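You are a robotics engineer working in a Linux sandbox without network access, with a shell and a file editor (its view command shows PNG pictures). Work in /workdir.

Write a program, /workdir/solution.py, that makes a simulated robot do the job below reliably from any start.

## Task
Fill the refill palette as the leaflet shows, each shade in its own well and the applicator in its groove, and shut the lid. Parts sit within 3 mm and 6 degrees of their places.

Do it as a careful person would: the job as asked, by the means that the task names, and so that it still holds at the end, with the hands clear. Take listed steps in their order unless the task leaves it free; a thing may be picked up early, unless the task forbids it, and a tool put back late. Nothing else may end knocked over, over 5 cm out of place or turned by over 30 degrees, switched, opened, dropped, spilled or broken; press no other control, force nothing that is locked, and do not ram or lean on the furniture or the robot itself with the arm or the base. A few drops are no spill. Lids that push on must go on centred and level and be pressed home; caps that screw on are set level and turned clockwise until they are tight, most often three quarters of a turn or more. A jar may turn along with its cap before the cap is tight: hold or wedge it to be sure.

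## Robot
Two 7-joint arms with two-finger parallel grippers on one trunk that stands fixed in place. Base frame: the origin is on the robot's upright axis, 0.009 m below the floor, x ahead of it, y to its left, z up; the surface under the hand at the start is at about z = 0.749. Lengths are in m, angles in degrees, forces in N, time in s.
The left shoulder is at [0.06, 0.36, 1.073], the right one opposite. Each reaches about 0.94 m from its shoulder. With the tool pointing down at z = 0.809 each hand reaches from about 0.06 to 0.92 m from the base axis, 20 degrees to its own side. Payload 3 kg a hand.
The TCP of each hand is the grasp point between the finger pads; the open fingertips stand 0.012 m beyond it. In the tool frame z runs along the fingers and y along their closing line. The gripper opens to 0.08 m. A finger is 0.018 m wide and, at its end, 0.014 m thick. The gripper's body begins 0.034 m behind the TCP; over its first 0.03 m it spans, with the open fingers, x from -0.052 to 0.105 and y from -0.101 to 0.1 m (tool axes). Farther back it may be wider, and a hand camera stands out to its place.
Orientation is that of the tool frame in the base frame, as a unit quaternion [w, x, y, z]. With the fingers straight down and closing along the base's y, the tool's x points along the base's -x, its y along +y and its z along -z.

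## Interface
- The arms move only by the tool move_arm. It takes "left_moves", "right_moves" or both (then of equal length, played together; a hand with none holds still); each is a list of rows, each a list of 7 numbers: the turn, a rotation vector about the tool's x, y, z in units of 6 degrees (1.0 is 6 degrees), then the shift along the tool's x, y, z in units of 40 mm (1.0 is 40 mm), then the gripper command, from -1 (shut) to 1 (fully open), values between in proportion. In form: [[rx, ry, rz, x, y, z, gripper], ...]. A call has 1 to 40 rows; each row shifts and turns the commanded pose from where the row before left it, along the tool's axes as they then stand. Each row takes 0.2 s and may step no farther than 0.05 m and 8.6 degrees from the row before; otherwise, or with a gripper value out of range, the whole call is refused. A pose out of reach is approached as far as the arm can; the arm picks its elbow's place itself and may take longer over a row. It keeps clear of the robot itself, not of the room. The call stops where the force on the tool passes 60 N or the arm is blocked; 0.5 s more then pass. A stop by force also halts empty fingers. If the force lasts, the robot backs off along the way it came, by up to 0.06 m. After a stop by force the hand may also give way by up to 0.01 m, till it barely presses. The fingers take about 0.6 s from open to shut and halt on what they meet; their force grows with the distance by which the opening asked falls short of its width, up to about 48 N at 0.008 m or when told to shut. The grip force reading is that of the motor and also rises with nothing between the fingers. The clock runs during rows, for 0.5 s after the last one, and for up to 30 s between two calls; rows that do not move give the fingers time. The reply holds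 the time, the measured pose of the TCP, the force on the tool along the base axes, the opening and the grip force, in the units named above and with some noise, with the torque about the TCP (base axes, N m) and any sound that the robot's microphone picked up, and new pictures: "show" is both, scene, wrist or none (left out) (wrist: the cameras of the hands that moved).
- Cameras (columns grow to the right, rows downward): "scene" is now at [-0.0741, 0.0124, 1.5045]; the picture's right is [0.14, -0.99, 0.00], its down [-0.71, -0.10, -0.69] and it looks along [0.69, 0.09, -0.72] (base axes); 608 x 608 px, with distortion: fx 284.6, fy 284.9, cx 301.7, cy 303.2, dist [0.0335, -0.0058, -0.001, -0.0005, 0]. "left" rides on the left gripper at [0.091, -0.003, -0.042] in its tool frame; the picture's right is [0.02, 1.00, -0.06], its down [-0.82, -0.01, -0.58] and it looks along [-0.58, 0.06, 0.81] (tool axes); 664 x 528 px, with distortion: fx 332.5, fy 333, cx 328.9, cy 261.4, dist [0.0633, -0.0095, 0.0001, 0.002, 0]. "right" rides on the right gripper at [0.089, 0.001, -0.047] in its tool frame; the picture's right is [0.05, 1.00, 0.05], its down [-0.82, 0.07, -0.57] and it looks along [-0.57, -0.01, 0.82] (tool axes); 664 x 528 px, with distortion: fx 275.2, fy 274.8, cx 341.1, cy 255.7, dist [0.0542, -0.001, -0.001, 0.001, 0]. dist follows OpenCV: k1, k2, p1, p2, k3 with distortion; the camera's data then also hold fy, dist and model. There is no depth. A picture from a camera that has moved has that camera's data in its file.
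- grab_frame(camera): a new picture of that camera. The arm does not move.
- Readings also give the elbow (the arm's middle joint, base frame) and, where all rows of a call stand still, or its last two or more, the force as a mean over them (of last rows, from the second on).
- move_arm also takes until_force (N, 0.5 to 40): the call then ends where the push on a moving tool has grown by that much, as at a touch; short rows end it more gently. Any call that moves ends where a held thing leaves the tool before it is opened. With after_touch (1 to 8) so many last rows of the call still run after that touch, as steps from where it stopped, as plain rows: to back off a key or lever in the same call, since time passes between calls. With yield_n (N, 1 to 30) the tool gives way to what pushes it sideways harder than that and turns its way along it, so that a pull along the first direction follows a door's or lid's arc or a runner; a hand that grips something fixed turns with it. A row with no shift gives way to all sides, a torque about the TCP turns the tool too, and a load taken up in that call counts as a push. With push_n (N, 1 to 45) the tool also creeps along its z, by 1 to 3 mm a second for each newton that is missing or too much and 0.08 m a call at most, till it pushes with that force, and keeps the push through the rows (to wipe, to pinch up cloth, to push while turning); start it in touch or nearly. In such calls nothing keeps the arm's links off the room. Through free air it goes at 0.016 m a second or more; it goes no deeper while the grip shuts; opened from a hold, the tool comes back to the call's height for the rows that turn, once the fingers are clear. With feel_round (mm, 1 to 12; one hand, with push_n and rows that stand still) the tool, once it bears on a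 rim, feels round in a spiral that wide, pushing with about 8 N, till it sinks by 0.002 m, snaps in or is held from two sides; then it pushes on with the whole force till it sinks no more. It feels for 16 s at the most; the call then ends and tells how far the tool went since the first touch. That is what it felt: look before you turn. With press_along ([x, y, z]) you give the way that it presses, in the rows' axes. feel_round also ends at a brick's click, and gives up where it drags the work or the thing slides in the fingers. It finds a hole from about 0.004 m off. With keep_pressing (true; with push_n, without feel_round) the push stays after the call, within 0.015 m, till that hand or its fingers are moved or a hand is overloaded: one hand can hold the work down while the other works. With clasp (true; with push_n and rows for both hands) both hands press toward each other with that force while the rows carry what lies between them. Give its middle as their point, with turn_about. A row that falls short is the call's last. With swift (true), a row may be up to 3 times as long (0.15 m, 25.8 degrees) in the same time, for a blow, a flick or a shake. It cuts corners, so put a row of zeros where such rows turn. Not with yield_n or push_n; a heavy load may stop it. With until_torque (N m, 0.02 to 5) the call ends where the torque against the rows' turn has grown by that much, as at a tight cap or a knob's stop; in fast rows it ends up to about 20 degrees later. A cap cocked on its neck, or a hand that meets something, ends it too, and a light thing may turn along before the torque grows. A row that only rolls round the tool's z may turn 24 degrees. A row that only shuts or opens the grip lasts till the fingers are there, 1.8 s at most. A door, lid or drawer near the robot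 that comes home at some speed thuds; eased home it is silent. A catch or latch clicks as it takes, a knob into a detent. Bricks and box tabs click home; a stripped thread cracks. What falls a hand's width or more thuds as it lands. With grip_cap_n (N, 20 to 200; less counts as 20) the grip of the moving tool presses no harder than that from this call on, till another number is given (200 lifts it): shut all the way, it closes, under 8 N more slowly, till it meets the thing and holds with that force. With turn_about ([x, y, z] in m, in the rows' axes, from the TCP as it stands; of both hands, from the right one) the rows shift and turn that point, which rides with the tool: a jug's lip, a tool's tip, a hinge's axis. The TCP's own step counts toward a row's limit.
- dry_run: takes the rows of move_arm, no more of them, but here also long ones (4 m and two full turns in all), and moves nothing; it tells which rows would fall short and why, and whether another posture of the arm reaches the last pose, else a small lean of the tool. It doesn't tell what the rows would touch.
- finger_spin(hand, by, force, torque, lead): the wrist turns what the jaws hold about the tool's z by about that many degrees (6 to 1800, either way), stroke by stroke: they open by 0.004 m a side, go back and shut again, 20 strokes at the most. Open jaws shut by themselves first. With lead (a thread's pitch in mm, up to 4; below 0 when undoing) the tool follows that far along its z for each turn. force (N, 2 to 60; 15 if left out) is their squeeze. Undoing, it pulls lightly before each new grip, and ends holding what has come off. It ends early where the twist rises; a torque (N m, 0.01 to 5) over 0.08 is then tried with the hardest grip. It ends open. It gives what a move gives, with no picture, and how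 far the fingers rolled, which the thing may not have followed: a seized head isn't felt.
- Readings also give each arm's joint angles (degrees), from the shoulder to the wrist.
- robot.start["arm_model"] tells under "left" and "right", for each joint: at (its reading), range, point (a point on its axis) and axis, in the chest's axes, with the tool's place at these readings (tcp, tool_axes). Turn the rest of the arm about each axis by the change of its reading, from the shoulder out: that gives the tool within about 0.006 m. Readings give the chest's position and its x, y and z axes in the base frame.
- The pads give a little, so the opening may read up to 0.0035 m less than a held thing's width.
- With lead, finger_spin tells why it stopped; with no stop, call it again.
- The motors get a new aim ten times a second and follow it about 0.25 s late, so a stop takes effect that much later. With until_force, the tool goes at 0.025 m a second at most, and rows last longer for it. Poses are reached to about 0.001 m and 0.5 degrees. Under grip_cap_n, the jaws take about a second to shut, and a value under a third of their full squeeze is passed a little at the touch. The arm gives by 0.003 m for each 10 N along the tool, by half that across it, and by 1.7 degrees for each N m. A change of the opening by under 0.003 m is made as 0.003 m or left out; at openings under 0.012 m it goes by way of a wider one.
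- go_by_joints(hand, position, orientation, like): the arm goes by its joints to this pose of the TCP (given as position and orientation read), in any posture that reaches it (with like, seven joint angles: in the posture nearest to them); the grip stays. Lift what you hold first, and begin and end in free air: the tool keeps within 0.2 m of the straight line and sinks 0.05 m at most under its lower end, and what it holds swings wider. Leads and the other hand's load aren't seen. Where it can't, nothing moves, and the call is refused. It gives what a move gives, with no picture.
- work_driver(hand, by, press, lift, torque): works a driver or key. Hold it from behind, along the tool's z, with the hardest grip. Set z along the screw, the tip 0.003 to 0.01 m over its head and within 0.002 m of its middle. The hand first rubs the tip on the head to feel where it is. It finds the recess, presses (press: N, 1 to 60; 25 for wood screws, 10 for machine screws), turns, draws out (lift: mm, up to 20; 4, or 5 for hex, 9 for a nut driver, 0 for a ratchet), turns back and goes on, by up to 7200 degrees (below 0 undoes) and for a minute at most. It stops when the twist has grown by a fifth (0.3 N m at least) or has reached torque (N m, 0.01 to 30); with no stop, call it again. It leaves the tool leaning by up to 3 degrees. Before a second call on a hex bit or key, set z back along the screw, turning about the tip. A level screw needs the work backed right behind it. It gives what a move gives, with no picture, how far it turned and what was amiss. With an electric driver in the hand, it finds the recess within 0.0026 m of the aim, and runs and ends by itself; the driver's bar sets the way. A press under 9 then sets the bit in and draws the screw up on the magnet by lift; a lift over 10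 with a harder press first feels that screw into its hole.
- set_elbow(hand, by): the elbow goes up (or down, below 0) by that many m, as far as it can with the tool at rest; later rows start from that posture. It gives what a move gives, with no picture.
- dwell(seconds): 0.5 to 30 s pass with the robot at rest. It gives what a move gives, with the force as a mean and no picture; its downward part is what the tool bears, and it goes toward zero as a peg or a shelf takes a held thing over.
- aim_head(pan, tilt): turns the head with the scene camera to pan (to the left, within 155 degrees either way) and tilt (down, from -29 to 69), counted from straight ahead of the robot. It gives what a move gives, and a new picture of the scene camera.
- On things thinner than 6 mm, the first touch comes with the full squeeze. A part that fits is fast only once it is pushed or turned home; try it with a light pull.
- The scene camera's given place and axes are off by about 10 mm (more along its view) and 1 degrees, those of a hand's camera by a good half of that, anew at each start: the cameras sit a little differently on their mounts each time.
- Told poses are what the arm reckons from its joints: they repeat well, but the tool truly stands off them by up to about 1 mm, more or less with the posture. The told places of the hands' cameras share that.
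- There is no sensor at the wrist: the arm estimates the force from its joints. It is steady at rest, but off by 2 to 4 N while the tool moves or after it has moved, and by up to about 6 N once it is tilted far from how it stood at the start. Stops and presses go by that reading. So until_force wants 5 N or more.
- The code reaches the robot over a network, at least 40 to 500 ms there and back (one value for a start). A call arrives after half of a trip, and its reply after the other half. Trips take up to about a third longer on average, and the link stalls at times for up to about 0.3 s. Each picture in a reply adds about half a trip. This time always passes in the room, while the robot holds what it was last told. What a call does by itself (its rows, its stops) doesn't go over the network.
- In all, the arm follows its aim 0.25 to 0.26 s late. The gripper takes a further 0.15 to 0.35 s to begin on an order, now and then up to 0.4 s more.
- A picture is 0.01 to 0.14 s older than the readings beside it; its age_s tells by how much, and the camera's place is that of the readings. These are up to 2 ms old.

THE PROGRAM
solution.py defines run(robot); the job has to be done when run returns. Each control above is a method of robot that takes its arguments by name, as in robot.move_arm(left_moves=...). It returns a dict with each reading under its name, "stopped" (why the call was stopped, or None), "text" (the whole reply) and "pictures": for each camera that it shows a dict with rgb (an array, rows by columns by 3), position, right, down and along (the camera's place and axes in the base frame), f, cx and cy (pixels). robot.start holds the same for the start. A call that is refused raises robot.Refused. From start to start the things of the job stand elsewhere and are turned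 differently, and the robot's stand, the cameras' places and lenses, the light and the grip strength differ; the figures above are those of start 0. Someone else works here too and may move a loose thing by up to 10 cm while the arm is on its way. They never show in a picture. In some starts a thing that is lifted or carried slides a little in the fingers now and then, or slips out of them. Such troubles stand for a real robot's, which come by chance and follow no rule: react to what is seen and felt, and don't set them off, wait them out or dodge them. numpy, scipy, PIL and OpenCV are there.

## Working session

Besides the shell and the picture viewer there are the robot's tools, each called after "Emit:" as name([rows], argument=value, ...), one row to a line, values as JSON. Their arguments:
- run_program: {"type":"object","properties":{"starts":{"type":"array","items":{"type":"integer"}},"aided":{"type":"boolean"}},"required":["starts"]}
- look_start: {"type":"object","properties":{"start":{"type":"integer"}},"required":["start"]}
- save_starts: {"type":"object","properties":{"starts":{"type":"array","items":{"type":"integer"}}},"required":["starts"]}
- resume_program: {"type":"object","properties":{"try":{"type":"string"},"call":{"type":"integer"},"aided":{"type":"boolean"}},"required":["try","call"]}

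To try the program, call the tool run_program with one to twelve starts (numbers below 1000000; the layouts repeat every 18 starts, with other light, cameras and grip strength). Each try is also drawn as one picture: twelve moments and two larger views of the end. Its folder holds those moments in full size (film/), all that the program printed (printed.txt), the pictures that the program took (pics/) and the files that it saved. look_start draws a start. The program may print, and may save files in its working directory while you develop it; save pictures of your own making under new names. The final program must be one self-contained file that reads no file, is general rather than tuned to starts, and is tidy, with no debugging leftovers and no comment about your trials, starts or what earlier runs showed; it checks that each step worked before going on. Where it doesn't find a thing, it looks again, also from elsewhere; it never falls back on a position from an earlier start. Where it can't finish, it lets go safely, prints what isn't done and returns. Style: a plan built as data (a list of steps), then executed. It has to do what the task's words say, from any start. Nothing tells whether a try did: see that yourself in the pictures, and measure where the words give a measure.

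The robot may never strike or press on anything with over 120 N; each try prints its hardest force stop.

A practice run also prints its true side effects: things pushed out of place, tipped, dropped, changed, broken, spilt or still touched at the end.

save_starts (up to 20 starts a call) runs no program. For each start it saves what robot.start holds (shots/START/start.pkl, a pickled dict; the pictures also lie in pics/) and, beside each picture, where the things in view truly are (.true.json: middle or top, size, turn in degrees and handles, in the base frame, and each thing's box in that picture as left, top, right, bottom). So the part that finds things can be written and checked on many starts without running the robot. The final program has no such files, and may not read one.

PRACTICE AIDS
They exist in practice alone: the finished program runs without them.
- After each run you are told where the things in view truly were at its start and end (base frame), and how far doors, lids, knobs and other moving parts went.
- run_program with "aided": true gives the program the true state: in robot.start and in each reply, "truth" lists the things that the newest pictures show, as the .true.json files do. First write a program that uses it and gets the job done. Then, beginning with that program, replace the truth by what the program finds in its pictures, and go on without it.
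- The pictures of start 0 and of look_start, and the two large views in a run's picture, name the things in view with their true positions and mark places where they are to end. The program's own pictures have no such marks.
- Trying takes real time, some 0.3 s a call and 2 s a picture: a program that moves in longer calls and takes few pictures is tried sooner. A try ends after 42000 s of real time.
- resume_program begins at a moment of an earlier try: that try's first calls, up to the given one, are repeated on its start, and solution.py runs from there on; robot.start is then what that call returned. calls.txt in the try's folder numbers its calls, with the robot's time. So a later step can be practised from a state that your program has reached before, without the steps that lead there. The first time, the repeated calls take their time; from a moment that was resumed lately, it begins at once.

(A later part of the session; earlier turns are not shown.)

Emit:
run_program(starts=[195,198,199,200,201,202,203])

```text
start 195: the program ran to its end; ended at 1083 s after 555 calls; force stops 0; side effects: none; picture: runs/051_start195/film.png
truly, at the start (base frame, m): refill palette middle [0.634, 0.143, 0.742], turned 82.0 degrees; eyeshadow refill middle [0.656, -0.121, 0.748], turned -11.0 degrees; eyeshadow refill middle [0.713, 0.518, 0.742], turned -143.0 degrees; eyeshadow refill middle [0.724, -0.125, 0.748], turned -5.0 degrees; eyeshadow refill middle [0.778, 0.309, 0.748], turned -21.0 degrees; eyeshadow refill middle [0.797, 0.241, 0.742], turned 144.0 degrees; eyeshadow refill middle [0.664, 0.011, 0.742], turned -27.0 degrees; eyeshadow refill middle [0.597, 0.016, 0.742], turned -47.0 degrees; eyeshadow refill middle [0.859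, 0.228, 0.742], turned 160.0 degrees; highlighter refill middle [0.737, -0.038, 0.748], turned 166.0 degrees; blush refill middle [0.656, 0.29, 0.748], turned 95.0 degrees; bronzer refill middle [0.908, 0.383, 0.742], turned 170.0 degrees; applicator middle [0.768, -0.151, 0.747], turned 25.0 degrees; refill palette lid middle [0.508, 0.16, 0.785], turned to 140.0 degrees (shut 0.0, open 140.0); shade board middle [0.663, -0.086, 0.739], turned -101.0 degrees; shade board middle [0.74, 0.354, 0.739], turned -88.0 degrees
truly, at the end (base frame, m): refill palette middle [0.637, 0.146, 0.742], turned 81.0 degrees; eyeshadow refill middle [0.586, 0.084, 0.748], turned -6.0 degrees; eyeshadow refill middle [0.592, 0.124, 0.748], turned -153.0 degrees; eyeshadow refill middle [0.599, 0.163, 0.748], turned 107.0 degrees; eyeshadow refill middle [0.605, 0.204, 0.748], turned -31.0 degrees; eyeshadow refill middle [0.626, 0.078, 0.748], turned 135.0 degrees; eyeshadow refill middle [0.632, 0.118, 0.748], turned -21.0 degrees; eyeshadow refill middle [0.638, 0.158, 0.748], turned -42.0 degrees; eyeshadow refill middle [0.644, 0.198, 0.748], turned 165.0 degrees; highlighter refill middle [0.668, 0.078, 0.748], turned 81.0 degrees; blush refill middle [0.676, 0.131, 0.748], turned 81.0 degrees; bronzer refill middle [0.684, 0.185, 0.748], turned 81.0 degrees; applicator middle [0.65, 0.226, 0.747], turned 81.0 degrees
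truly, parts that move: refill palette lid turns from 0 (shut) to 140 (open) degrees: 140 at the start, -0 to 140 on the way, -0 at the end
seat eyeshadow 8: eyeshadow 8 is no longer where it was
The palette is filled and its lid is shut.

start 198: the program ran to its end; ended at 1202 s after 635 calls; force stops 0; side effects: none; picture: runs/051_start198/film.png
truly, at the start (base frame, m): refill palette middle [0.674, 0.0, 0.755], turned 6.0 degrees; eyeshadow refill middle [0.588, -0.184, 0.762], turned 170.0 degrees; eyeshadow refill middle [0.561, 0.355, 0.755], turned 33.0 degrees; eyeshadow refill middle [0.516, -0.183, 0.755], turned -45.0 degrees; eyeshadow refill middle [0.71, 0.136, 0.762], turned 112.0 degrees; eyeshadow refill middle [0.739, -0.205, 0.762], turned 10.0 degrees; eyeshadow refill middle [0.621, 0.27, 0.762], turned -91.0 degrees; eyeshadow refill middle [0.68, 0.22, 0.762], turned 112.0 degrees; eyeshadow refill middle [0.651, -0.256, 0.762], turned 102.0 degrees; bronzer refill middle [0.801, 0.277, 0.755], turned 18.0 degrees; blush refill middle [0.666, -0.188, 0.762], turned -101.0 degrees; highlighter refill middle [0.586, 0.177, 0.762], turned -53.0 degrees; applicator middle [0.741, -0.291, 0.761], turned 72.0 degrees; shade board middle [0.653, 0.214, 0.752], turned -109.0 degrees; refill palette lid middle [0.659, 0.132, 0.8], turned to 140.0 degrees (shut 0.0, open 140.0); shade board middle [0.646, -0.233, 0.752], turned -101.0 degrees
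truly, at the end (base frame, m): refill palette middle [0.673, -0.001, 0.755], turned 6.0 degrees; eyeshadow refill middle [0.597, 0.034, 0.761], turned 161.0 degrees; eyeshadow refill middle [0.638, 0.038, 0.761], turned 21.0 degrees; eyeshadow refill middle [0.681, 0.042, 0.761], turned -42.0 degrees; eyeshadow refill middle [0.723, 0.047, 0.761], turned 102.0 degrees; eyeshadow refill middle [0.601, -0.008, 0.761], turned 15.0 degrees; eyeshadow refill middle [0.643, -0.004, 0.761], turned -85.0 degrees; eyeshadow refill middle [0.685, 0.001, 0.761], turned 73.0 degrees; eyeshadow refill middle [0.727, 0.005, 0.761], turned 104.0 degrees; bronzer refill middle [0.612, -0.05, 0.761], turned 6.0 degrees; blush refill middle [0.668, -0.045, 0.761], turned -174.0 degrees; highlighter refill middle [0.725, -0.039, 0.761], turned 6.0 degrees; applicator middle [0.758, 0.007, 0.76], turned -174.0 degrees
truly, parts that move: refill palette lid turns from 0 (shut) to 140 (open) degrees: 140 at the start, -0 to 140 on the way, -0 at the end
seat eyeshadow 3: eyeshadow 3 is no longer where it was
seat eyeshadow 4: there is no room to take it
The palette is filled and its lid is shut.

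start 199: the program ran to its end; ended at 1145 s after 531 calls; force stops 0; side effects: none; picture: runs/051_start199/film.png
truly, at the start (base frame, m): refill palette middle [0.629, 0.086, 0.747], turned -86.0 degrees; eyeshadow refill middle [0.711, 0.332, 0.754], turned -42.0 degrees; eyeshadow refill middle [0.656, -0.144, 0.754], turned 77.0 degrees; eyeshadow refill middle [0.726, -0.14, 0.754], turned 114.0 degrees; eyeshadow refill middle [0.587, 0.296, 0.754], turned -21.0 degrees; eyeshadow refill middle [0.641, 0.356, 0.754], turned -77.0 degrees; eyeshadow refill middle [0.541, -0.161, 0.754], turned -180.0 degrees; eyeshadow refill middle [0.6, 0.386, 0.754], turned 163.0 degrees; eyeshadow refill middle [0.585, -0.199, 0.747], turned 137.0 degrees; bronzer refill middle [0.789, 0.26, 0.754], turned -71.0 degrees; blush refill middle [0.623, 0.271, 0.754], turned -98.0 degrees; highlighter refill middle [0.671, -0.054, 0.754], turned 1.0 degrees; applicator middle [0.708, -0.193, 0.753], turned 26.0 degrees; shade board middle [0.626, -0.117, 0.744], turned -96.0 degrees; shade board middle [0.684, 0.308, 0.744], turned -111.0 degrees; refill palette lid middle [0.762, 0.094, 0.792], turned to 140.0 degrees (shut 0.0, open 140.0)
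truly, at the end (base frame, m): refill palette middle [0.628, 0.085, 0.747], turned -86.0 degrees; eyeshadow refill middle [0.665, 0.161, 0.753], turned -53.0 degrees; eyeshadow refill middle [0.668, 0.119, 0.753], turned 65.0 degrees; eyeshadow refill middle [0.671, 0.076, 0.753], turned 118.0 degrees; eyeshadow refill middle [0.674, 0.033, 0.753], turned -33.0 degrees; eyeshadow refill middle [0.623, 0.158, 0.753], turned -71.0 degrees; eyeshadow refill middle [0.626, 0.116, 0.753], turned -176.0 degrees; eyeshadow refill middle [0.629, 0.073, 0.753], turned 152.0 degrees; eyeshadow refill middle [0.632, 0.03, 0.753], turned 142.0 degrees; bronzer refill middle [0.581, 0.148, 0.753], turned -86.0 degrees; blush refill middle [0.585, 0.091, 0.753], turned -86.0 degrees; highlighter refill middle [0.589, 0.035, 0.753], turned 94.0 degrees; applicator middle [0.633, 0.0, 0.752], turned -86.0 degrees
truly, parts that move: refill palette lid turns from 0 (shut) to 140 (open) degrees: 140 at the start, -0 to 140 on the way, -0 at the end
seat eyeshadow 5: eyeshadow 5 is no longer where it was
The palette is filled and its lid is shut.

start 200: the program ran to its end; ended at 942 s after 512 calls; force stops 0; side effects: none; picture: runs/051_start200/film.png
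truly, at the start (base frame, m): refill palette middle [0.603, -0.145, 0.75], turned -99.0 degrees; eyeshadow refill middle [0.759, -0.009, 0.756], turned -73.0 degrees; eyeshadow refill middle [0.577, 0.131, 0.756], turned 97.0 degrees; eyeshadow refill middle [0.488, -0.304, 0.753], turned -11.0 degrees; eyeshadow refill middle [0.56, -0.323, 0.756], turned 66.0 degrees; eyeshadow refill middle [0.561, -0.374, 0.756], turned 122.0 degrees; eyeshadow refill middle [0.704, 0.111, 0.756], turned -123.0 degrees; eyeshadow refill middle [0.658, -0.013, 0.75], turned -56.0 degrees; eyeshadow refill middle [0.685, -0.303, 0.756], turned 55.0 degrees; bronzer refill middle [0.61, -0.318, 0.756], turned 35.0 degrees; blush refill middle [0.755, 0.077, 0.756], turned 14.0 degrees; highlighter refill middle [0.648, 0.073, 0.756], turned -171.0 degrees; applicator middle [0.734, -0.427, 0.754], turned 3.0 degrees; shade board middle [0.597, -0.366, 0.747], turned -83.0 degrees; shade board middle [0.676, 0.072, 0.747], turned -112.0 degrees; refill palette lid middle [0.728, -0.165, 0.792], turned to 140.0 degrees (shut 0.0, open 140.0)
truly, at the end (base frame, m): refill palette middle [0.603, -0.145, 0.75], turned -99.0 degrees; eyeshadow refill middle [0.654, -0.083, 0.756], turned -89.0 degrees; eyeshadow refill middle [0.647, -0.123, 0.756], turned 89.0 degrees; eyeshadow refill middle [0.641, -0.162, 0.756], turned -55.0 degrees; eyeshadow refill middle [0.635, -0.203, 0.756], turned 39.0 degrees; eyeshadow refill middle [0.615, -0.077, 0.756], turned 131.0 degrees; eyeshadow refill middle [0.608, -0.117, 0.756], turned -131.0 degrees; eyeshadow refill middle [0.602, -0.156, 0.756], turned -49.0 degrees; eyeshadow refill middle [0.595, -0.196, 0.756], turned 62.0 degrees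; bronzer refill middle [0.573, -0.077, 0.756], turned 81.0 degrees; blush refill middle [0.564, -0.13, 0.756], turned 81.0 degrees; highlighter refill middle [0.556, -0.183, 0.756], turned -99.0 degrees; applicator middle [0.59, -0.225, 0.755], turned -99.0 degrees; shade board middle [0.597, -0.366, 0.747], turned -83.0 degrees
truly, parts that move: refill palette lid turns from 0 (shut) to 140 (open) degrees: 140 at the start, -0 to 140 on the way, -0 at the end
The palette is filled and its lid is shut.

start 201: the program ran to its end; ended at 927 s after 554 calls; force stops 0; side effects: none; picture: runs/051_start201/film.png
truly, at the start (base frame, m): refill palette middle [0.679, 0.056, 0.754], turned -101.0 degrees; eyeshadow refill middle [0.531, -0.13, 0.754], turned 161.0 degrees; eyeshadow refill middle [0.601, -0.247, 0.761], turned 166.0 degrees; eyeshadow refill middle [0.772, 0.227, 0.761], turned 50.0 degrees; eyeshadow refill middle [0.848, 0.254, 0.761], turned 104.0 degrees; eyeshadow refill middle [0.683, 0.199, 0.754], turned 117.0 degrees; eyeshadow refill middle [0.786, -0.124, 0.754], turned 138.0 degrees; eyeshadow refill middle [0.57, -0.056, 0.754], turned -80.0 degrees; eyeshadow refill middle [0.662, 0.347, 0.761], turned -35.0 degrees; highlighter refill middle [0.707, -0.109, 0.754], turned -9.0 degrees; blush refill middle [0.739, 0.267, 0.761], turned 87.0 degrees; bronzer refill middle [0.604, 0.202, 0.754], turned -89.0 degrees; applicator middle [0.726, -0.215, 0.76], turned -117.0 degrees; shade board middle [0.674, -0.198, 0.752], turned -96.0 degrees; shade board middle [0.752, 0.277, 0.752], turned -107.0 degrees; refill palette lid middle [0.801, 0.033, 0.796], turned to 140.0 degrees (shut 0.0, open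 140.0)
truly, at the end (base frame, m): refill palette middle [0.675, 0.052, 0.754], turned -100.0 degrees; eyeshadow refill middle [0.726, 0.111, 0.76], turned 165.0 degrees; eyeshadow refill middle [0.719, 0.073, 0.76], turned 156.0 degrees; eyeshadow refill middle [0.712, 0.034, 0.76], turned 39.0 degrees; eyeshadow refill middle [0.705, -0.006, 0.76], turned 108.0 degrees; eyeshadow refill middle [0.687, 0.118, 0.76], turned 122.0 degrees; eyeshadow refill middle [0.68, 0.079, 0.76], turned 145.0 degrees; eyeshadow refill middle [0.673, 0.041, 0.76], turned -89.0 degrees; eyeshadow refill middle [0.666, 0.001, 0.76], turned -54.0 degrees; highlighter refill middle [0.646, 0.119, 0.76], turned 80.0 degrees; blush refill middle [0.637, 0.067, 0.76], turned 80.0 degrees; bronzer refill middle [0.627, 0.015, 0.76], turned -100.0 degrees; applicator middle [0.661, -0.026, 0.759], turned -100.0 degrees
truly, parts that move: refill palette lid turns from 0 (shut) to 140 (open) degrees: 140 at the start, -0 to 140 on the way, -0 at the end
The palette is filled and its lid is shut.

start 202: the program ran to its end; ended at 902 s after 511 calls; force stops 0; side effects: none; picture: runs/051_start202/film.png
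truly, at the start (base frame, m): refill palette middle [0.625, 0.044, 0.75], turned -74.0 degrees; eyeshadow refill middle [0.611, 0.314, 0.754], turned -92.0 degrees; eyeshadow refill middle [0.546, 0.324, 0.75], turned 15.0 degrees; eyeshadow refill middle [0.587, -0.191, 0.756], turned -42.0 degrees; eyeshadow refill middle [0.581, -0.118, 0.756], turned 167.0 degrees; eyeshadow refill middle [0.717, 0.204, 0.756], turned 52.0 degrees; eyeshadow refill middle [0.533, 0.148, 0.756], turned 107.0 degrees; eyeshadow refill middle [0.772, -0.181, 0.756], turned 145.0 degrees; eyeshadow refill middle [0.744, -0.216, 0.756], turned -102.0 degrees; bronzer refill middle [0.523, 0.232, 0.756], turned 91.0 degrees; blush refill middle [0.664, 0.208, 0.756], turned 13.0 degrees; highlighter refill middle [0.785, -0.109, 0.756], turned -84.0 degrees; applicator middle [0.625, -0.188, 0.756], turned -155.0 degrees; shade board middle [0.631, 0.239, 0.747], turned -74.0 degrees; shade board middle [0.698, -0.156, 0.747], turned -80.0 degrees; refill palette lid middle [0.748, 0.079, 0.793], turned to 140.0 degrees (shut 0.0, open 140.0)
truly, at the end (base frame, m): refill palette middle [0.628, 0.041, 0.75], turned -72.0 degrees; eyeshadow refill middle [0.646, 0.121, 0.756], turned -47.0 degrees; eyeshadow refill middle [0.658, 0.082, 0.756], turned 23.0 degrees; eyeshadow refill middle [0.671, 0.043, 0.756], turned -39.0 degrees; eyeshadow refill middle [0.683, 0.004, 0.756], turned 170.0 degrees; eyeshadow refill middle [0.607, 0.108, 0.756], turned -22.0 degrees; eyeshadow refill middle [0.62, 0.07, 0.756], turned 95.0 degrees; eyeshadow refill middle [0.632, 0.03, 0.756], turned 147.0 degrees; eyeshadow refill middle [0.645, -0.009, 0.756], turned -101.0 degrees; bronzer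 refill middle [0.569, 0.09, 0.756], turned 108.0 degrees; blush refill middle [0.586, 0.037, 0.756], turned -72.0 degrees; highlighter refill middle [0.603, -0.015, 0.756], turned -72.0 degrees; applicator middle [0.654, -0.036, 0.755], turned 107.0 degrees
truly, parts that move: refill palette lid turns from 0 (shut) to 140 (open) degrees: 140 at the start, -0 to 140 on the way, -0 at the end
The palette is filled and its lid is shut.

start 203: the program ran to its end; ended at 1009 s after 539 calls; force stops 0; side effects: none; picture: runs/051_start203/film.png
truly, at the start (base frame, m): refill palette middle [0.699, 0.092, 0.749], turned -90.0 degrees; eyeshadow refill middle [0.624, -0.13, 0.754], turned -179.0 degrees; eyeshadow refill middle [0.714, 0.344, 0.754], turned -95.0 degrees; eyeshadow refill middle [0.687, -0.034, 0.752], turned 117.0 degrees; eyeshadow refill middle [0.799, 0.286, 0.754], turned 58.0 degrees; eyeshadow refill middle [0.804, -0.075, 0.754], turned 84.0 degrees; eyeshadow refill middle [0.638, 0.407, 0.754], turned 164.0 degrees; eyeshadow refill middle [0.767, 0.227, 0.749], turned 139.0 degrees; eyeshadow refill middle [0.834, -0.182, 0.754], turned -109.0 degrees; bronzer refill middle [0.697, 0.383, 0.754], turned 80.0 degrees; blush refill middle [0.634, 0.23, 0.749], turned -68.0 degrees; highlighter refill middle [0.656, -0.065, 0.754], turned -104.0 degrees; applicator middle [0.784, -0.171, 0.754], turned -42.0 degrees; shade board middle [0.723, 0.331, 0.745], turned -103.0 degrees; shade board middle [0.737, -0.115, 0.745], turned -94.0 degrees; refill palette lid middle [0.835, 0.091, 0.795], turned to 140.0 degrees (shut 0.0, open 140.0)
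truly, at the end (base frame, m): refill palette middle [0.69, 0.093, 0.749], turned -90.0 degrees; eyeshadow refill middle [0.733, 0.167, 0.755], turned -179.0 degrees; eyeshadow refill middle [0.733, 0.124, 0.755], turned -77.0 degrees; eyeshadow refill middle [0.733, 0.08, 0.755], turned 84.0 degrees; eyeshadow refill middle [0.733, 0.036, 0.755], turned 64.0 degrees; eyeshadow refill middle [0.691, 0.168, 0.755], turned 80.0 degrees; eyeshadow refill middle [0.69, 0.124, 0.755], turned 167.0 degrees; eyeshadow refill middle [0.691, 0.08, 0.755], turned 137.0 degrees; eyeshadow refill middle [0.691, 0.036, 0.755], turned -74.0 degrees; bronzer refill middle [0.647, 0.16, 0.755], turned 90.0 degrees; blush refill middle [0.646, 0.102, 0.755], turned -90.0 degrees; highlighter refill middle [0.646, 0.044, 0.755], turned -90.0 degrees; applicator middle [0.689, 0.005, 0.754], turned -90.0 degrees
truly, parts that move: refill palette lid turns from 0 (shut) to 140 (open) degrees: 140 at the start, -0 to 140 on the way, -0 at the end
The palette is filled and its lid is shut.
```

Emit:
run_program(starts=[204,205,206,207,208,209,210,211,212,213,214,215])

```text
start 204: the program ran to its end; ended at 940 s after 491 calls; force stops 0; side effects: none; picture: runs/052_start204/film.png
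truly, at the start (base frame, m): refill palette middle [0.646, 0.025, 0.741], turned -92.0 degrees; eyeshadow refill middle [0.601, 0.274, 0.746], turned -102.0 degrees; eyeshadow refill middle [0.728, 0.206, 0.746], turned -42.0 degrees; eyeshadow refill middle [0.604, -0.195, 0.746], turned 95.0 degrees; eyeshadow refill middle [0.679, -0.194, 0.746], turned 152.0 degrees; eyeshadow refill middle [0.634, -0.129, 0.746], turned -177.0 degrees; eyeshadow refill middle [0.633, -0.233, 0.746], turned 134.0 degrees; eyeshadow refill middle [0.777, 0.222, 0.746], turned 10.0 degrees; eyeshadow refill middle [0.701, 0.328, 0.741], turned 94.0 degrees; bronzer refill middle [0.68, 0.185, 0.746], turned -60.0 degrees; blush refill middle [0.716, -0.129, 0.746], turned 132.0 degrees; highlighter refill middle [0.763, 0.281, 0.746], turned -117.0 degrees; applicator middle [0.744, -0.282, 0.746], turned 149.0 degrees; shade board middle [0.695, -0.197, 0.738], turned -103.0 degrees; shade board middle [0.692, 0.234, 0.738], turned -88.0 degrees; refill palette lid middle [0.77, 0.021, 0.782], turned to 140.0 degrees (shut 0.0, open 140.0)
truly, at the end (base frame, m): refill palette middle [0.643, 0.029, 0.741], turned -92.0 degrees; eyeshadow refill middle [0.685, 0.096, 0.746], turned -103.0 degrees; eyeshadow refill middle [0.683, 0.056, 0.746], turned -50.0 degrees; eyeshadow refill middle [0.681, 0.016, 0.746], turned 126.0 degrees; eyeshadow refill middle [0.68, -0.023, 0.746], turned 134.0 degrees; eyeshadow refill middle [0.646, 0.097, 0.746], turned -178.0 degrees; eyeshadow refill middle [0.644, 0.058, 0.746], turned 130.0 degrees; eyeshadow refill middle [0.643, 0.018, 0.746], turned 16.0 degrees; eyeshadow refill middle [0.64, -0.021, 0.746], turned 95.0 degrees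; bronzer refill middle [0.606, 0.092, 0.746], turned -92.0 degrees; blush refill middle [0.603, 0.04, 0.746], turned 88.0 degrees; highlighter refill middle [0.601, -0.013, 0.746], turned -92.0 degrees; applicator middle [0.639, -0.049, 0.746], turned 87.0 degrees
truly, parts that move: refill palette lid turns from 0 (shut) to 140 (open) degrees: 140 at the start, -0 to 140 on the way, -0 at the end
seat eyeshadow 2: eyeshadow 2 is no longer where it was
The palette is filled and its lid is shut.

start 205: the program ran to its end; ended at 890 s after 491 calls; force stops 0; side effects: none; picture: runs/052_start205/film.png
truly, at the start (base frame, m): refill palette middle [0.621, 0.04, 0.745], turned -75.0 degrees; eyeshadow refill middle [0.777, -0.243, 0.745], turned 166.0 degrees; eyeshadow refill middle [0.637, 0.205, 0.751], turned 27.0 degrees; eyeshadow refill middle [0.592, -0.158, 0.751], turned -52.0 degrees; eyeshadow refill middle [0.532, -0.177, 0.745], turned 74.0 degrees; eyeshadow refill middle [0.519, 0.213, 0.751], turned -92.0 degrees; eyeshadow refill middle [0.782, 0.294, 0.745], turned 92.0 degrees; eyeshadow refill middle [0.655, -0.089, 0.751], turned 139.0 degrees; eyeshadow refill middle [0.519, 0.273, 0.751], turned -104.0 degrees; highlighter refill middle [0.727, -0.131, 0.751], turned -163.0 degrees; blush refill middle [0.547, 0.198, 0.751], turned 166.0 degrees; bronzer refill middle [0.685, 0.3, 0.751], turned 89.0 degrees; applicator middle [0.758, -0.161, 0.75], turned -30.0 degrees; shade board middle [0.694, -0.142, 0.742], turned -77.0 degrees; shade board middle [0.621, 0.237, 0.742], turned -91.0 degrees; refill palette lid middle [0.744, 0.072, 0.788], turned to 140.0 degrees (shut 0.0, open 140.0)
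truly, at the end (base frame, m): refill palette middle [0.613, 0.034, 0.745], turned -74.0 degrees; eyeshadow refill middle [0.633, 0.113, 0.751], turned 167.0 degrees; eyeshadow refill middle [0.644, 0.074, 0.751], turned 42.0 degrees; eyeshadow refill middle [0.655, 0.034, 0.751], turned -51.0 degrees; eyeshadow refill middle [0.666, -0.005, 0.751], turned 75.0 degrees; eyeshadow refill middle [0.595, 0.102, 0.751], turned -92.0 degrees; eyeshadow refill middle [0.605, 0.063, 0.751], turned 104.0 degrees; eyeshadow refill middle [0.617, 0.023, 0.751], turned 138.0 degrees; eyeshadow refill middle [0.628, -0.016, 0.751], turned -105.0 degrees; highlighter refill middle [0.556, 0.084, 0.751], turned 106.0 degrees; blush refill middle [0.571, 0.032, 0.751], turned 106.0 degrees; bronzer refill middle [0.585, -0.02, 0.751], turned 106.0 degrees; applicator middle [0.635, -0.044, 0.75], turned -75.0 degrees
truly, parts that move: refill palette lid turns from 0 (shut) to 140 (open) degrees: 140 at the start, -0 to 140 on the way, -0 at the end
The palette is filled and its lid is shut.

start 206: the program ran to its end; ended at 937 s after 570 calls; force stops 1, the hardest at 60 N; side effects: none; picture: runs/052_start206/film.png
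truly, at the start (base frame, m): refill palette middle [0.657, -0.069, 0.756], turned 71.0 degrees; eyeshadow refill middle [0.768, 0.193, 0.761], turned 144.0 degrees; eyeshadow refill middle [0.649, 0.251, 0.756], turned 133.0 degrees; eyeshadow refill middle [0.639, -0.212, 0.761], turned -16.0 degrees; eyeshadow refill middle [0.705, 0.107, 0.761], turned -5.0 degrees; eyeshadow refill middle [0.552, -0.245, 0.761], turned -29.0 degrees; eyeshadow refill middle [0.763, -0.258, 0.761], turned 160.0 degrees; eyeshadow refill middle [0.778, -0.317, 0.756], turned 0.0 degrees; eyeshadow refill middle [0.684, 0.155, 0.761], turned -48.0 degrees; bronzer refill middle [0.612, 0.163, 0.761], turned -114.0 degrees; blush refill middle [0.818, 0.149, 0.761], turned -149.0 degrees; highlighter refill middle [0.717, -0.238, 0.761], turned -137.0 degrees; applicator middle [0.676, -0.344, 0.761], turned 65.0 degrees; shade board middle [0.639, -0.267, 0.752], turned -106.0 degrees; refill palette lid middle [0.529, -0.025, 0.802], turned to 140.0 degrees (shut 0.0, open 140.0)
truly, at the end (base frame, m): refill palette middle [0.661, -0.072, 0.756], turned 72.0 degrees; eyeshadow refill middle [0.597, -0.129, 0.762], turned 156.0 degrees; eyeshadow refill middle [0.61, -0.088, 0.762], turned 132.0 degrees; eyeshadow refill middle [0.624, -0.047, 0.762], turned 10.0 degrees; eyeshadow refill middle [0.637, -0.005, 0.762], turned -9.0 degrees; eyeshadow refill middle [0.637, -0.143, 0.762], turned -30.0 degrees; eyeshadow refill middle [0.651, -0.102, 0.762], turned 156.0 degrees; eyeshadow refill middle [0.664, -0.06, 0.762], turned 27.0 degrees; eyeshadow refill middle [0.678, -0.019, 0.762], turned -52.0 degrees; bronzer refill middle [0.681, -0.149, 0.762], turned -108.0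 degrees; blush refill middle [0.699, -0.095, 0.762], turned -108.0 degrees; highlighter refill middle [0.717, -0.04, 0.762], turned -108.0 degrees; applicator middle [0.687, 0.01, 0.761], turned 72.0 degrees
truly, parts that move: refill palette lid turns from 0 (shut) to 140 (open) degrees: 140 at the start, -0 to 140 on the way, -0 at the end
calibrate hand left: the palette is no longer where it was
calibrate hand left: stopped in row 1 (left hand): the force on the tool passed its limit at 60 N (the readings are from after the stop)
seat oblong refill 1: the fingers met something on their way down
The palette is filled and its lid is shut.

start 207: the program ran to its end; ended at 918 s after 515 calls; force stops 0; side effects: none; picture: runs/052_start207/film.png
truly, at the start (base frame, m): refill palette middle [0.585, 0.05, 0.751], turned -72.0 degrees; eyeshadow refill middle [0.634, -0.123, 0.757], turned -168.0 degrees; eyeshadow refill middle [0.722, -0.128, 0.757], turned 44.0 degrees; eyeshadow refill middle [0.786, -0.193, 0.757], turned 154.0 degrees; eyeshadow refill middle [0.566, -0.164, 0.757], turned -66.0 degrees; eyeshadow refill middle [0.619, 0.208, 0.757], turned 117.0 degrees; eyeshadow refill middle [0.507, 0.285, 0.757], turned 100.0 degrees; eyeshadow refill middle [0.515, 0.203, 0.757], turned -66.0 degrees; eyeshadow refill middle [0.726, 0.262, 0.757], turned 79.0 degrees; bronzer refill middle [0.575, 0.276, 0.757], turned -97.0 degrees; blush refill middle [0.726, 0.296, 0.757], turned -161.0 degrees; highlighter refill middle [0.767, -0.05, 0.751], turned 74.0 degrees; applicator middle [0.749, -0.182, 0.756], turned -154.0 degrees; shade board middle [0.614, 0.251, 0.748], turned -97.0 degrees; shade board middle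 [0.686, -0.154, 0.748], turned -84.0 degrees; refill palette lid middle [0.703, 0.088, 0.793], turned to 140.0 degrees (shut 0.0, open 140.0)
truly, at the end (base frame, m): refill palette middle [0.58, 0.044, 0.751], turned -72.0 degrees; eyeshadow refill middle [0.596, 0.121, 0.756], turned -170.0 degrees; eyeshadow refill middle [0.609, 0.083, 0.756], turned -4.0 degrees; eyeshadow refill middle [0.621, 0.045, 0.756], turned 171.0 degrees; eyeshadow refill middle [0.634, 0.008, 0.756], turned -63.0 degrees; eyeshadow refill middle [0.559, 0.108, 0.756], turned 118.0 degrees; eyeshadow refill middle [0.571, 0.071, 0.756], turned 104.0 degrees; eyeshadow refill middle [0.584, 0.033, 0.756], turned -64.0 degrees; eyeshadow refill middle [0.596, -0.005, 0.756], turned 80.0 degrees; bronzer refill middle [0.523, 0.09, 0.756], turned -71.0 degrees; blush refill middle [0.54, 0.039, 0.756], turned 108.0 degrees; highlighter refill middle [0.556, -0.011, 0.756], turned 108.0 degrees; applicator middle [0.604, -0.032, 0.756], turned 108.0 degrees
truly, parts that move: refill palette lid turns from 0 (shut) to 140 (open) degrees: 140 at the start, -0 to 140 on the way, -0 at the end
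The palette is filled and its lid is shut.

start 208: the program ran to its end; ended at 958 s after 541 calls; force stops 0; side effects: none; picture: runs/052_start208/film.png
truly, at the start (base frame, m): refill palette middle [0.644, -0.031, 0.754], turned -70.0 degrees; eyeshadow refill middle [0.572, -0.232, 0.757], turned 5.0 degrees; eyeshadow refill middle [0.564, 0.18, 0.76], turned -89.0 degrees; eyeshadow refill middle [0.687, 0.146, 0.76], turned -168.0 degrees; eyeshadow refill middle [0.651, 0.256, 0.76], turned 160.0 degrees; eyeshadow refill middle [0.642, -0.278, 0.76], turned 123.0 degrees; eyeshadow refill middle [0.638, -0.21, 0.76], turned 42.0 degrees; eyeshadow refill middle [0.775, -0.26, 0.76], turned -162.0 degrees; eyeshadow refill middle [0.74, 0.148, 0.76], turned 161.0 degrees; highlighter refill middle [0.789, -0.137, 0.754], turned 176.0 degrees; blush refill middle [0.559, 0.105, 0.754], turned -137.0 degrees; bronzer refill middle [0.604, 0.275, 0.76], turned -168.0 degrees; applicator middle [0.76, -0.3, 0.759], turned -159.0 degrees; shade board middle [0.669, 0.211, 0.751], turned -106.0 degrees; refill palette lid middle [0.763, 0.012, 0.797], turned to 140.0 degrees (shut 0.0, open 140.0); shade board middle [0.706, -0.247, 0.751], turned -83.0 degrees
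truly, at the end (base frame, m): refill palette middle [0.648, -0.033, 0.754], turned -70.0 degrees; eyeshadow refill middle [0.661, 0.046, 0.76], turned 114.0 degrees; eyeshadow refill middle [0.675, 0.008, 0.76], turned -84.0 degrees; eyeshadow refill middle [0.689, -0.03, 0.76], turned -163.0 degrees; eyeshadow refill middle [0.703, -0.067, 0.76], turned 164.0 degrees; eyeshadow refill middle [0.623, 0.032, 0.76], turned 121.0 degrees; eyeshadow refill middle [0.637, -0.006, 0.76], turned 47.0 degrees; eyeshadow refill middle [0.651, -0.044, 0.76], turned -126.0 degrees; eyeshadow refill middle [0.666, -0.082, 0.76], turned 151.0 degrees; highlighter refill middle [0.588, 0.012, 0.76], turned 110.0 degrees; blush refill middle [0.607, -0.039, 0.76], turned -70.0 degrees; bronzer refill middle [0.626, -0.089, 0.76], turned 110.0 degrees; applicator middle [0.677, -0.109, 0.759], turned 111.0 degrees
truly, parts that move: refill palette lid turns from 0 (shut) to 140 (open) degrees: 140 at the start, -0 to 140 on the way, -0 at the end
The palette is filled and its lid is shut.

start 209: the program ran to its end; ended at 1006 s after 560 calls; force stops 0; side effects: none; picture: runs/052_start209/film.png
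truly, at the start (base frame, m): refill palette middle [0.593, 0.057, 0.744], turned -93.0 degrees; eyeshadow refill middle [0.649, 0.253, 0.75], turned 24.0 degrees; eyeshadow refill middle [0.509, 0.324, 0.75], turned -127.0 degrees; eyeshadow refill middle [0.702, 0.318, 0.75], turned 48.0 degrees; eyeshadow refill middle [0.511, -0.189, 0.75], turned -86.0 degrees; eyeshadow refill middle [0.756, -0.072, 0.744], turned 24.0 degrees; eyeshadow refill middle [0.613, -0.173, 0.75], turned -49.0 degrees; eyeshadow refill middle [0.669, 0.207, 0.75], turned -102.0 degrees; eyeshadow refill middle [0.523, -0.132, 0.75], turned -121.0 degrees; bronzer refill middle [0.578, 0.211, 0.75], turned 36.0 degrees; blush refill middle [0.681, -0.13, 0.75], turned 131.0 degrees; highlighter refill middle [0.651, 0.303, 0.75], turned -22.0 degrees; applicator middle [0.691, -0.227, 0.749], turned 143.0 degrees; shade board middle [0.614, 0.265, 0.74], turned -85.0 degrees; shade board middle [0.635, -0.172, 0.74], turned -91.0 degrees; refill palette lid middle [0.733, 0.05, 0.791], turned to 140.0 degrees (shut 0.0, open 140.0)
truly, at the end (base frame, m): refill palette middle [0.591, 0.056, 0.744], turned -93.0 degrees; eyeshadow refill middle [0.639, 0.131, 0.75], turned 50.0 degrees; eyeshadow refill middle [0.637, 0.086, 0.75], turned -132.0 degrees; eyeshadow refill middle [0.634, 0.041, 0.75], turned 46.0 degrees; eyeshadow refill middle [0.633, -0.004, 0.75], turned -89.0 degrees; eyeshadow refill middle [0.594, 0.133, 0.75], turned -8.0 degrees; eyeshadow refill middle [0.593, 0.088, 0.75], turned -36.0 degrees; eyeshadow refill middle [0.59, 0.043, 0.75], turned -105.0 degrees; eyeshadow refill middle [0.588, -0.001, 0.75], turned -124.0 degrees; bronzer refill middle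 [0.549, 0.128, 0.75], turned 87.0 degrees; blush refill middle [0.546, 0.068, 0.75], turned 87.0 degrees; highlighter refill middle [0.543, 0.009, 0.75], turned 87.0 degrees; applicator middle [0.586, -0.033, 0.749], turned 88.0 degrees
truly, parts that move: refill palette lid turns from 0 (shut) to 140 (open) degrees: 140 at the start, 0 to 140 on the way, -0 at the end
swing lid 10: the lid did not follow the hand
The palette is filled and its lid is shut.

start 210: the program ran to its end; ended at 1171 s after 638 calls; force stops 0; side effects: none; picture: runs/052_start210/film.png
truly, at the start (base frame, m): refill palette middle [0.652, -0.038, 0.739], turned -92.0 degrees; eyeshadow refill middle [0.706, -0.176, 0.744], turned 103.0 degrees; eyeshadow refill middle [0.551, 0.227, 0.739], turned 143.0 degrees; eyeshadow refill middle [0.669, 0.262, 0.744], turned -126.0 degrees; eyeshadow refill middle [0.878, -0.113, 0.739], turned -13.0 degrees; eyeshadow refill middle [0.869, -0.195, 0.744], turned -146.0 degrees; eyeshadow refill middle [0.817, 0.182, 0.744], turned -8.0 degrees; eyeshadow refill middle [0.643, 0.117, 0.739], turned -47.0 degrees; eyeshadow refill middle [0.83, -0.251, 0.744], turned -44.0 degrees; bronzer refill middle [0.803, 0.252, 0.744], turned -58.0 degrees; blush refill middle [0.769, -0.166, 0.744], turned -136.0 degrees; highlighter refill middle [0.71, 0.196, 0.744], turned -6.0 degrees; applicator middle [0.766, -0.249, 0.744], turned -159.0 degrees; shade board middle [0.711, 0.207, 0.735], turned -91.0 degrees; shade board middle [0.775, -0.227, 0.735], turned -80.0 degrees; refill palette lid middle [0.784, -0.043, 0.783], turned to 140.0 degrees (shut 0.0, open 140.0)
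truly, at the end (base frame, m): refill palette middle [0.572, -0.041, 0.739], turned -90.0 degrees; eyeshadow refill middle [0.614, 0.032, 0.745], turned 87.0 degrees; eyeshadow refill middle [0.614, -0.011, 0.745], turned 143.0 degrees; eyeshadow refill middle [0.614, -0.053, 0.745], turned -127.0 degrees; eyeshadow refill middle [0.615, -0.096, 0.745], turned 18.0 degrees; eyeshadow refill middle [0.572, 0.032, 0.745], turned -162.0 degrees; eyeshadow refill middle [0.573, -0.011, 0.745], turned -6.0 degrees; eyeshadow refill middle [0.572, -0.053, 0.745], turned -47.0 degrees; eyeshadow refill middle [0.573, -0.096, 0.745], turned -43.0 degrees; bronzer refill middle [0.53, 0.025, 0.745], turned -90.0 degrees; blush refill middle [0.53, -0.032, 0.745], turned -90.0 degrees; highlighter refill middle [0.529, -0.088, 0.745], turned -90.0 degrees; applicator middle [0.573, -0.126, 0.744], turned 90.0 degrees
truly, parts that move: refill palette lid turns from 0 (shut) to 140 (open) degrees: 140 at the start, -0 to 140 on the way, -0 at the end
calibrate hand left: the palette is no longer where it was
seat eyeshadow 4: eyeshadow 4 does not lie flat in its seat
The palette is filled and its lid is shut.

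start 211: the program ran to its end; ended at 964 s after 563 calls; force stops 0; side effects: none; picture: runs/052_start211/film.png
truly, at the start (base frame, m): refill palette middle [0.669, 0.025, 0.742], turned -87.0 degrees; eyeshadow refill middle [0.573, -0.125, 0.742], turned 96.0 degrees; eyeshadow refill middle [0.612, 0.319, 0.742], turned 176.0 degrees; eyeshadow refill middle [0.814, 0.15, 0.742], turned -103.0 degrees; eyeshadow refill middle [0.79, 0.259, 0.747], turned -63.0 degrees; eyeshadow refill middle [0.749, 0.296, 0.747], turned -177.0 degrees; eyeshadow refill middle [0.836, -0.165, 0.747], turned -43.0 degrees; eyeshadow refill middle [0.708, -0.114, 0.747], turned 82.0 degrees; eyeshadow refill middle [0.803, -0.1, 0.747], turned -105.0 degrees; highlighter refill middle [0.645, -0.125, 0.747], turned 47.0 degrees; blush refill middle [0.621, 0.185, 0.747], turned 44.0 degrees; bronzer refill middle [0.69, 0.254, 0.747], turned -48.0 degrees; applicator middle [0.616, -0.216, 0.747], turned 136.0 degrees; shade board middle [0.712, 0.247, 0.739], turned -84.0 degrees; refill palette lid middle [0.796, 0.031, 0.785], turned to 140.0 degrees (shut 0.0, open 140.0); shade board middle [0.726, -0.16, 0.739], turned -89.0 degrees
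truly, at the end (base frame, m): refill palette middle [0.666, 0.02, 0.742], turned -86.0 degrees; eyeshadow refill middle [0.702, 0.093, 0.747], turned 98.0 degrees; eyeshadow refill middle [0.705, 0.052, 0.747], turned 175.0 degrees; eyeshadow refill middle [0.708, 0.011, 0.747], turned -85.0 degrees; eyeshadow refill middle [0.71, -0.029, 0.747], turned -60.0 degrees; eyeshadow refill middle [0.661, 0.091, 0.747], turned -172.0 degrees; eyeshadow refill middle [0.664, 0.05, 0.747], turned -40.0 degrees; eyeshadow refill middle [0.667, 0.009, 0.747], turned 62.0 degrees; eyeshadow refill middle [0.669, -0.032, 0.747], turned -117.0 degrees; highlighter refill middle [0.621, 0.081, 0.747], turned 94.0 degrees; blush refill middle [0.625, 0.026, 0.747], turned 94.0 degrees; bronzer refill middle [0.628, -0.028, 0.747], turned -86.0 degrees; applicator middle [0.67, -0.061, 0.747], turned 93.0 degrees
truly, parts that move: refill palette lid turns from 0 (shut) to 140 (open) degrees: 140 at the start, -0 to 140 on the way, -0 at the end
seat eyeshadow 2: stopped in row 1 (left hand): the held thing left the tool
let go: stopped in row 1 (left hand): the held thing left the tool
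seat oblong refill 1: it is no longer where it was
The palette is filled and its lid is shut.

start 212: the program ran to its end; ended at 1304 s after 629 calls; force stops 0; side effects: none; picture: runs/052_start212/film.png
truly, at the start (base frame, m): refill palette middle [0.68, -0.085, 0.75], turned -67.0 degrees; eyeshadow refill middle [0.728, 0.218, 0.756], turned 105.0 degrees; eyeshadow refill middle [0.846, -0.191, 0.756], turned -114.0 degrees; eyeshadow refill middle [0.732, -0.281, 0.756], turned 81.0 degrees; eyeshadow refill middle [0.616, -0.214, 0.75], turned 146.0 degrees; eyeshadow refill middle [0.554, 0.119, 0.756], turned -7.0 degrees; eyeshadow refill middle [0.796, 0.115, 0.75], turned 7.0 degrees; eyeshadow refill middle [0.658, -0.286, 0.756], turned 50.0 degrees; eyeshadow refill middle [0.634, 0.062, 0.756], turned 119.0 degrees; bronzer refill middle [0.766, 0.249, 0.756], turned -96.0 degrees; blush refill middle [0.72, 0.11, 0.756], turned -156.0 degrees; highlighter refill middle [0.766, -0.231, 0.756], turned -154.0 degrees; applicator middle [0.825, -0.273, 0.755], turned 109.0 degrees; shade board middle [0.675, 0.146, 0.747], turned -59.0 degrees; shade board middle [0.75, -0.274, 0.747], turned -64.0 degrees; refill palette lid middle [0.804, -0.031, 0.796], turned to 140.0 degrees (shut 0.0, open 140.0)
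truly, at the end (base frame, m): refill palette middle [0.654, -0.09, 0.75], turned -67.0 degrees; eyeshadow refill middle [0.665, -0.004, 0.756], turned 107.0 degrees; eyeshadow refill middle [0.681, -0.044, 0.756], turned -92.0 degrees; eyeshadow refill middle [0.698, -0.084, 0.756], turned 89.0 degrees; eyeshadow refill middle [0.715, -0.124, 0.756], turned 138.0 degrees; eyeshadow refill middle [0.625, -0.021, 0.756], turned -15.0 degrees; eyeshadow refill middle [0.642, -0.061, 0.756], turned 0.0 degrees; eyeshadow refill middle [0.659, -0.101, 0.756], turned 43.0 degrees; eyeshadow refill middle [0.676, -0.141, 0.756], turned 126.0 degrees; bronzer refill middle [0.588, -0.045, 0.756], turned -67.0 degrees; blush refill middle [0.61, -0.098, 0.756], turned 113.0 degrees; highlighter refill middle [0.632, -0.151, 0.756], turned 113.0 degrees; applicator middle [0.687, -0.169, 0.755], turned 113.0 degrees
truly, parts that move: refill palette lid turns from 0 (shut) to 140 (open) degrees: 140 at the start, -0 to 140 on the way, -0 at the end
seat eyeshadow 1: eyeshadow 1 does not lie flat in its seat
seat eyeshadow 5: eyeshadow 5 does not lie flat in its seat
seat eyeshadow 5: eyeshadow 5 does not lie flat in its seat
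The palette is filled and its lid is shut.

start 213: the program ran to its end; ended at 910 s after 513 calls; force stops 0; side effects: none; picture: runs/052_start213/film.png
truly, at the start (base frame, m): refill palette middle [0.634, 0.142, 0.742], turned 82.0 degrees; eyeshadow refill middle [0.656, -0.122, 0.748], turned -11.0 degrees; eyeshadow refill middle [0.713, 0.518, 0.742], turned -143.0 degrees; eyeshadow refill middle [0.724, -0.125, 0.748], turned -5.0 degrees; eyeshadow refill middle [0.778, 0.309, 0.748], turned -21.0 degrees; eyeshadow refill middle [0.797, 0.241, 0.742], turned 144.0 degrees; eyeshadow refill middle [0.664, 0.011, 0.742], turned -27.0 degrees; eyeshadow refill middle [0.597, 0.015, 0.742], turned -47.0 degrees; eyeshadow refill middle [0.859, 0.227, 0.742], turned 160.0 degrees; highlighter refill middle [0.737, -0.038, 0.748], turned 166.0 degrees; blush refill middle [0.656, 0.29, 0.748], turned 95.0 degrees; bronzer refill middle [0.908, 0.383, 0.742], turned 170.0 degrees; applicator middle [0.767, -0.151, 0.747], turned 25.0 degrees; refill palette lid middle [0.508, 0.16, 0.785], turned to 140.0 degrees (shut 0.0, open 140.0); shade board middle [0.662, -0.086, 0.739], turned -101.0 degrees; shade board middle [0.74, 0.354, 0.739], turned -88.0 degrees
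truly, at the end (base frame, m): refill palette middle [0.636, 0.14, 0.742], turned 82.0 degrees; eyeshadow refill middle [0.586, 0.077, 0.748], turned 1.0 degrees; eyeshadow refill middle [0.592, 0.117, 0.748], turned -151.0 degrees; eyeshadow refill middle [0.597, 0.157, 0.748], turned 112.0 degrees; eyeshadow refill middle [0.603, 0.197, 0.748], turned -20.0 degrees; eyeshadow refill middle [0.627, 0.071, 0.748], turned 136.0 degrees; eyeshadow refill middle [0.632, 0.111, 0.748], turned -24.0 degrees; eyeshadow refill middle [0.638, 0.151, 0.748], turned -55.0 degrees; eyeshadow refill middle [0.643, 0.191, 0.748], turned 107.0 degrees; highlighter refill middle [0.668, 0.072, 0.748], turned 82.0 degrees; blush refill middle [0.675, 0.125, 0.748], turned 82.0 degrees; bronzer refill middle [0.682, 0.179, 0.748], turned 83.0 degrees; applicator middle [0.648, 0.22, 0.749], turned 82.0 degrees
truly, parts that move: refill palette lid turns from 0 (shut) to 140 (open) degrees: 140 at the start, -0 to 140 on the way, -0 at the end
seat applicator: stopped in row 5 (right hand): the held thing left the tool
The palette is filled and its lid is shut.

start 214: the program ran to its end; ended at 1168 s after 618 calls; force stops 0; side effects: none; picture: runs/052_start214/film.png
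truly, at the start (base frame, m): refill palette middle [0.605, -0.218, 0.746], turned -111.0 degrees; eyeshadow refill middle [0.674, -0.051, 0.752], turned -109.0 degrees; eyeshadow refill middle [0.71, -0.425, 0.752], turned -36.0 degrees; eyeshadow refill middle [0.575, -0.451, 0.752], turned 140.0 degrees; eyeshadow refill middle [0.498, -0.439, 0.752], turned 26.0 degrees; eyeshadow refill middle [0.73, -0.034, 0.752], turned -162.0 degrees; eyeshadow refill middle [0.637, 0.065, 0.752], turned -148.0 degrees; eyeshadow refill middle [0.611, -0.381, 0.752], turned 57.0 degrees; eyeshadow refill middle [0.792, 0.043, 0.752], turned 160.0 degrees; bronzer refill middle [0.732, 0.081, 0.752], turned 173.0 degrees; blush refill middle [0.839, -0.016, 0.752], turned 45.0 degrees; highlighter refill middle [0.676, -0.403, 0.752], turned 68.0 degrees; applicator middle [0.754, -0.475, 0.749], turned -118.0 degrees; shade board middle [0.617, -0.418, 0.743], turned -94.0 degrees; refill palette lid middle [0.724, -0.264, 0.789], turned to 140.0 degrees (shut 0.0, open 140.0)
truly, at the end (base frame, m): refill palette middle [0.606, -0.216, 0.746], turned -109.0 degrees; eyeshadow refill middle [0.667, -0.164, 0.752], turned -126.0 degrees; eyeshadow refill middle [0.654, -0.202, 0.752], turned -126.0 degrees; eyeshadow refill middle [0.641, -0.24, 0.752], turned 137.0 degrees; eyeshadow refill middle [0.627, -0.279, 0.752], turned 28.0 degrees; eyeshadow refill middle [0.629, -0.151, 0.752], turned -166.0 degrees; eyeshadow refill middle [0.616, -0.189, 0.752], turned -153.0 degrees; eyeshadow refill middle [0.603, -0.227, 0.752], turned 69.0 degrees; eyeshadow refill middle [0.589, -0.265, 0.752], turned 157.0 degrees; bronzer refill middle [0.588, -0.143, 0.752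], turned -109.0 degrees; blush refill middle [0.57, -0.194, 0.752], turned 71.0 degrees; highlighter refill middle [0.552, -0.246, 0.752], turned 71.0 degrees; applicator middle [0.579, -0.293, 0.751], turned -109.0 degrees; shade board middle [0.617, -0.418, 0.743], turned -94.0 degrees
truly, parts that move: refill palette lid turns from 0 (shut) to 140 (open) degrees: 140 at the start, -0 to 140 on the way, -0 at the end
seat eyeshadow 8: eyeshadow 8 does not lie flat in its seat
seat eyeshadow 3: eyeshadow 3 is no longer where it was
seat oblong refill 2: there is no room to take it
The palette is filled and its lid is shut.

start 215: the program ran to its end; ended at 878 s after 549 calls; force stops 0; side effects: none; picture: runs/052_start215/film.png
truly, at the start (base frame, m): refill palette middle [0.658, 0.126, 0.747], turned -93.0 degrees; eyeshadow refill middle [0.746, -0.142, 0.753], turned -64.0 degrees; eyeshadow refill middle [0.53, 0.435, 0.747], turned 71.0 degrees; eyeshadow refill middle [0.719, 0.403, 0.753], turned 138.0 degrees; eyeshadow refill middle [0.645, -0.167, 0.753], turned -145.0 degrees; eyeshadow refill middle [0.55, 0.314, 0.753], turned 127.0 degrees; eyeshadow refill middle [0.574, -0.024, 0.747], turned 104.0 degrees; eyeshadow refill middle [0.762, 0.337, 0.753], turned -84.0 degrees; eyeshadow refill middle [0.825, -0.089, 0.753], turned 69.0 degrees; highlighter refill middle [0.779, 0.288, 0.753], turned 112.0 degrees; blush refill middle [0.651, 0.275, 0.753], turned 44.0 degrees; bronzer refill middle [0.704, -0.055, 0.753], turned 170.0 degrees; applicator middle [0.807, -0.153, 0.752], turned -157.0 degrees; shade board middle [0.713, -0.105, 0.744], turned -95.0 degrees; shade board middle [0.659, 0.334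, 0.744], turned -85.0 degrees; refill palette lid middle [0.792, 0.12, 0.793], turned to 140.0 degrees (shut 0.0, open 140.0)
truly, at the end (base frame, m): refill palette middle [0.652, 0.136, 0.747], turned -91.0 degrees; eyeshadow refill middle [0.697, 0.208, 0.754], turned -80.0 degrees; eyeshadow refill middle [0.696, 0.165, 0.754], turned 71.0 degrees; eyeshadow refill middle [0.695, 0.122, 0.754], turned 136.0 degrees; eyeshadow refill middle [0.694, 0.079, 0.754], turned -145.0 degrees; eyeshadow refill middle [0.655, 0.209, 0.754], turned 125.0 degrees; eyeshadow refill middle [0.654, 0.167, 0.754], turned 104.0 degrees; eyeshadow refill middle [0.653, 0.124, 0.754], turned -84.0 degrees; eyeshadow refill middle [0.652, 0.081, 0.754], turned 83.0 degrees; highlighter refill middle [0.611, 0.203, 0.754], turned 89.0 degrees; blush refill middle [0.609, 0.147, 0.754], turned 89.0 degrees; bronzer refill middle [0.608, 0.089, 0.754], turned -91.0 degrees; applicator middle [0.651, 0.05, 0.753], turned 88.0 degrees
truly, parts that move: refill palette lid turns from 0 (shut) to 140 (open) degrees: 140 at the start, 0 to 140 on the way, -0 at the end
The palette is filled and its lid is shut.
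```

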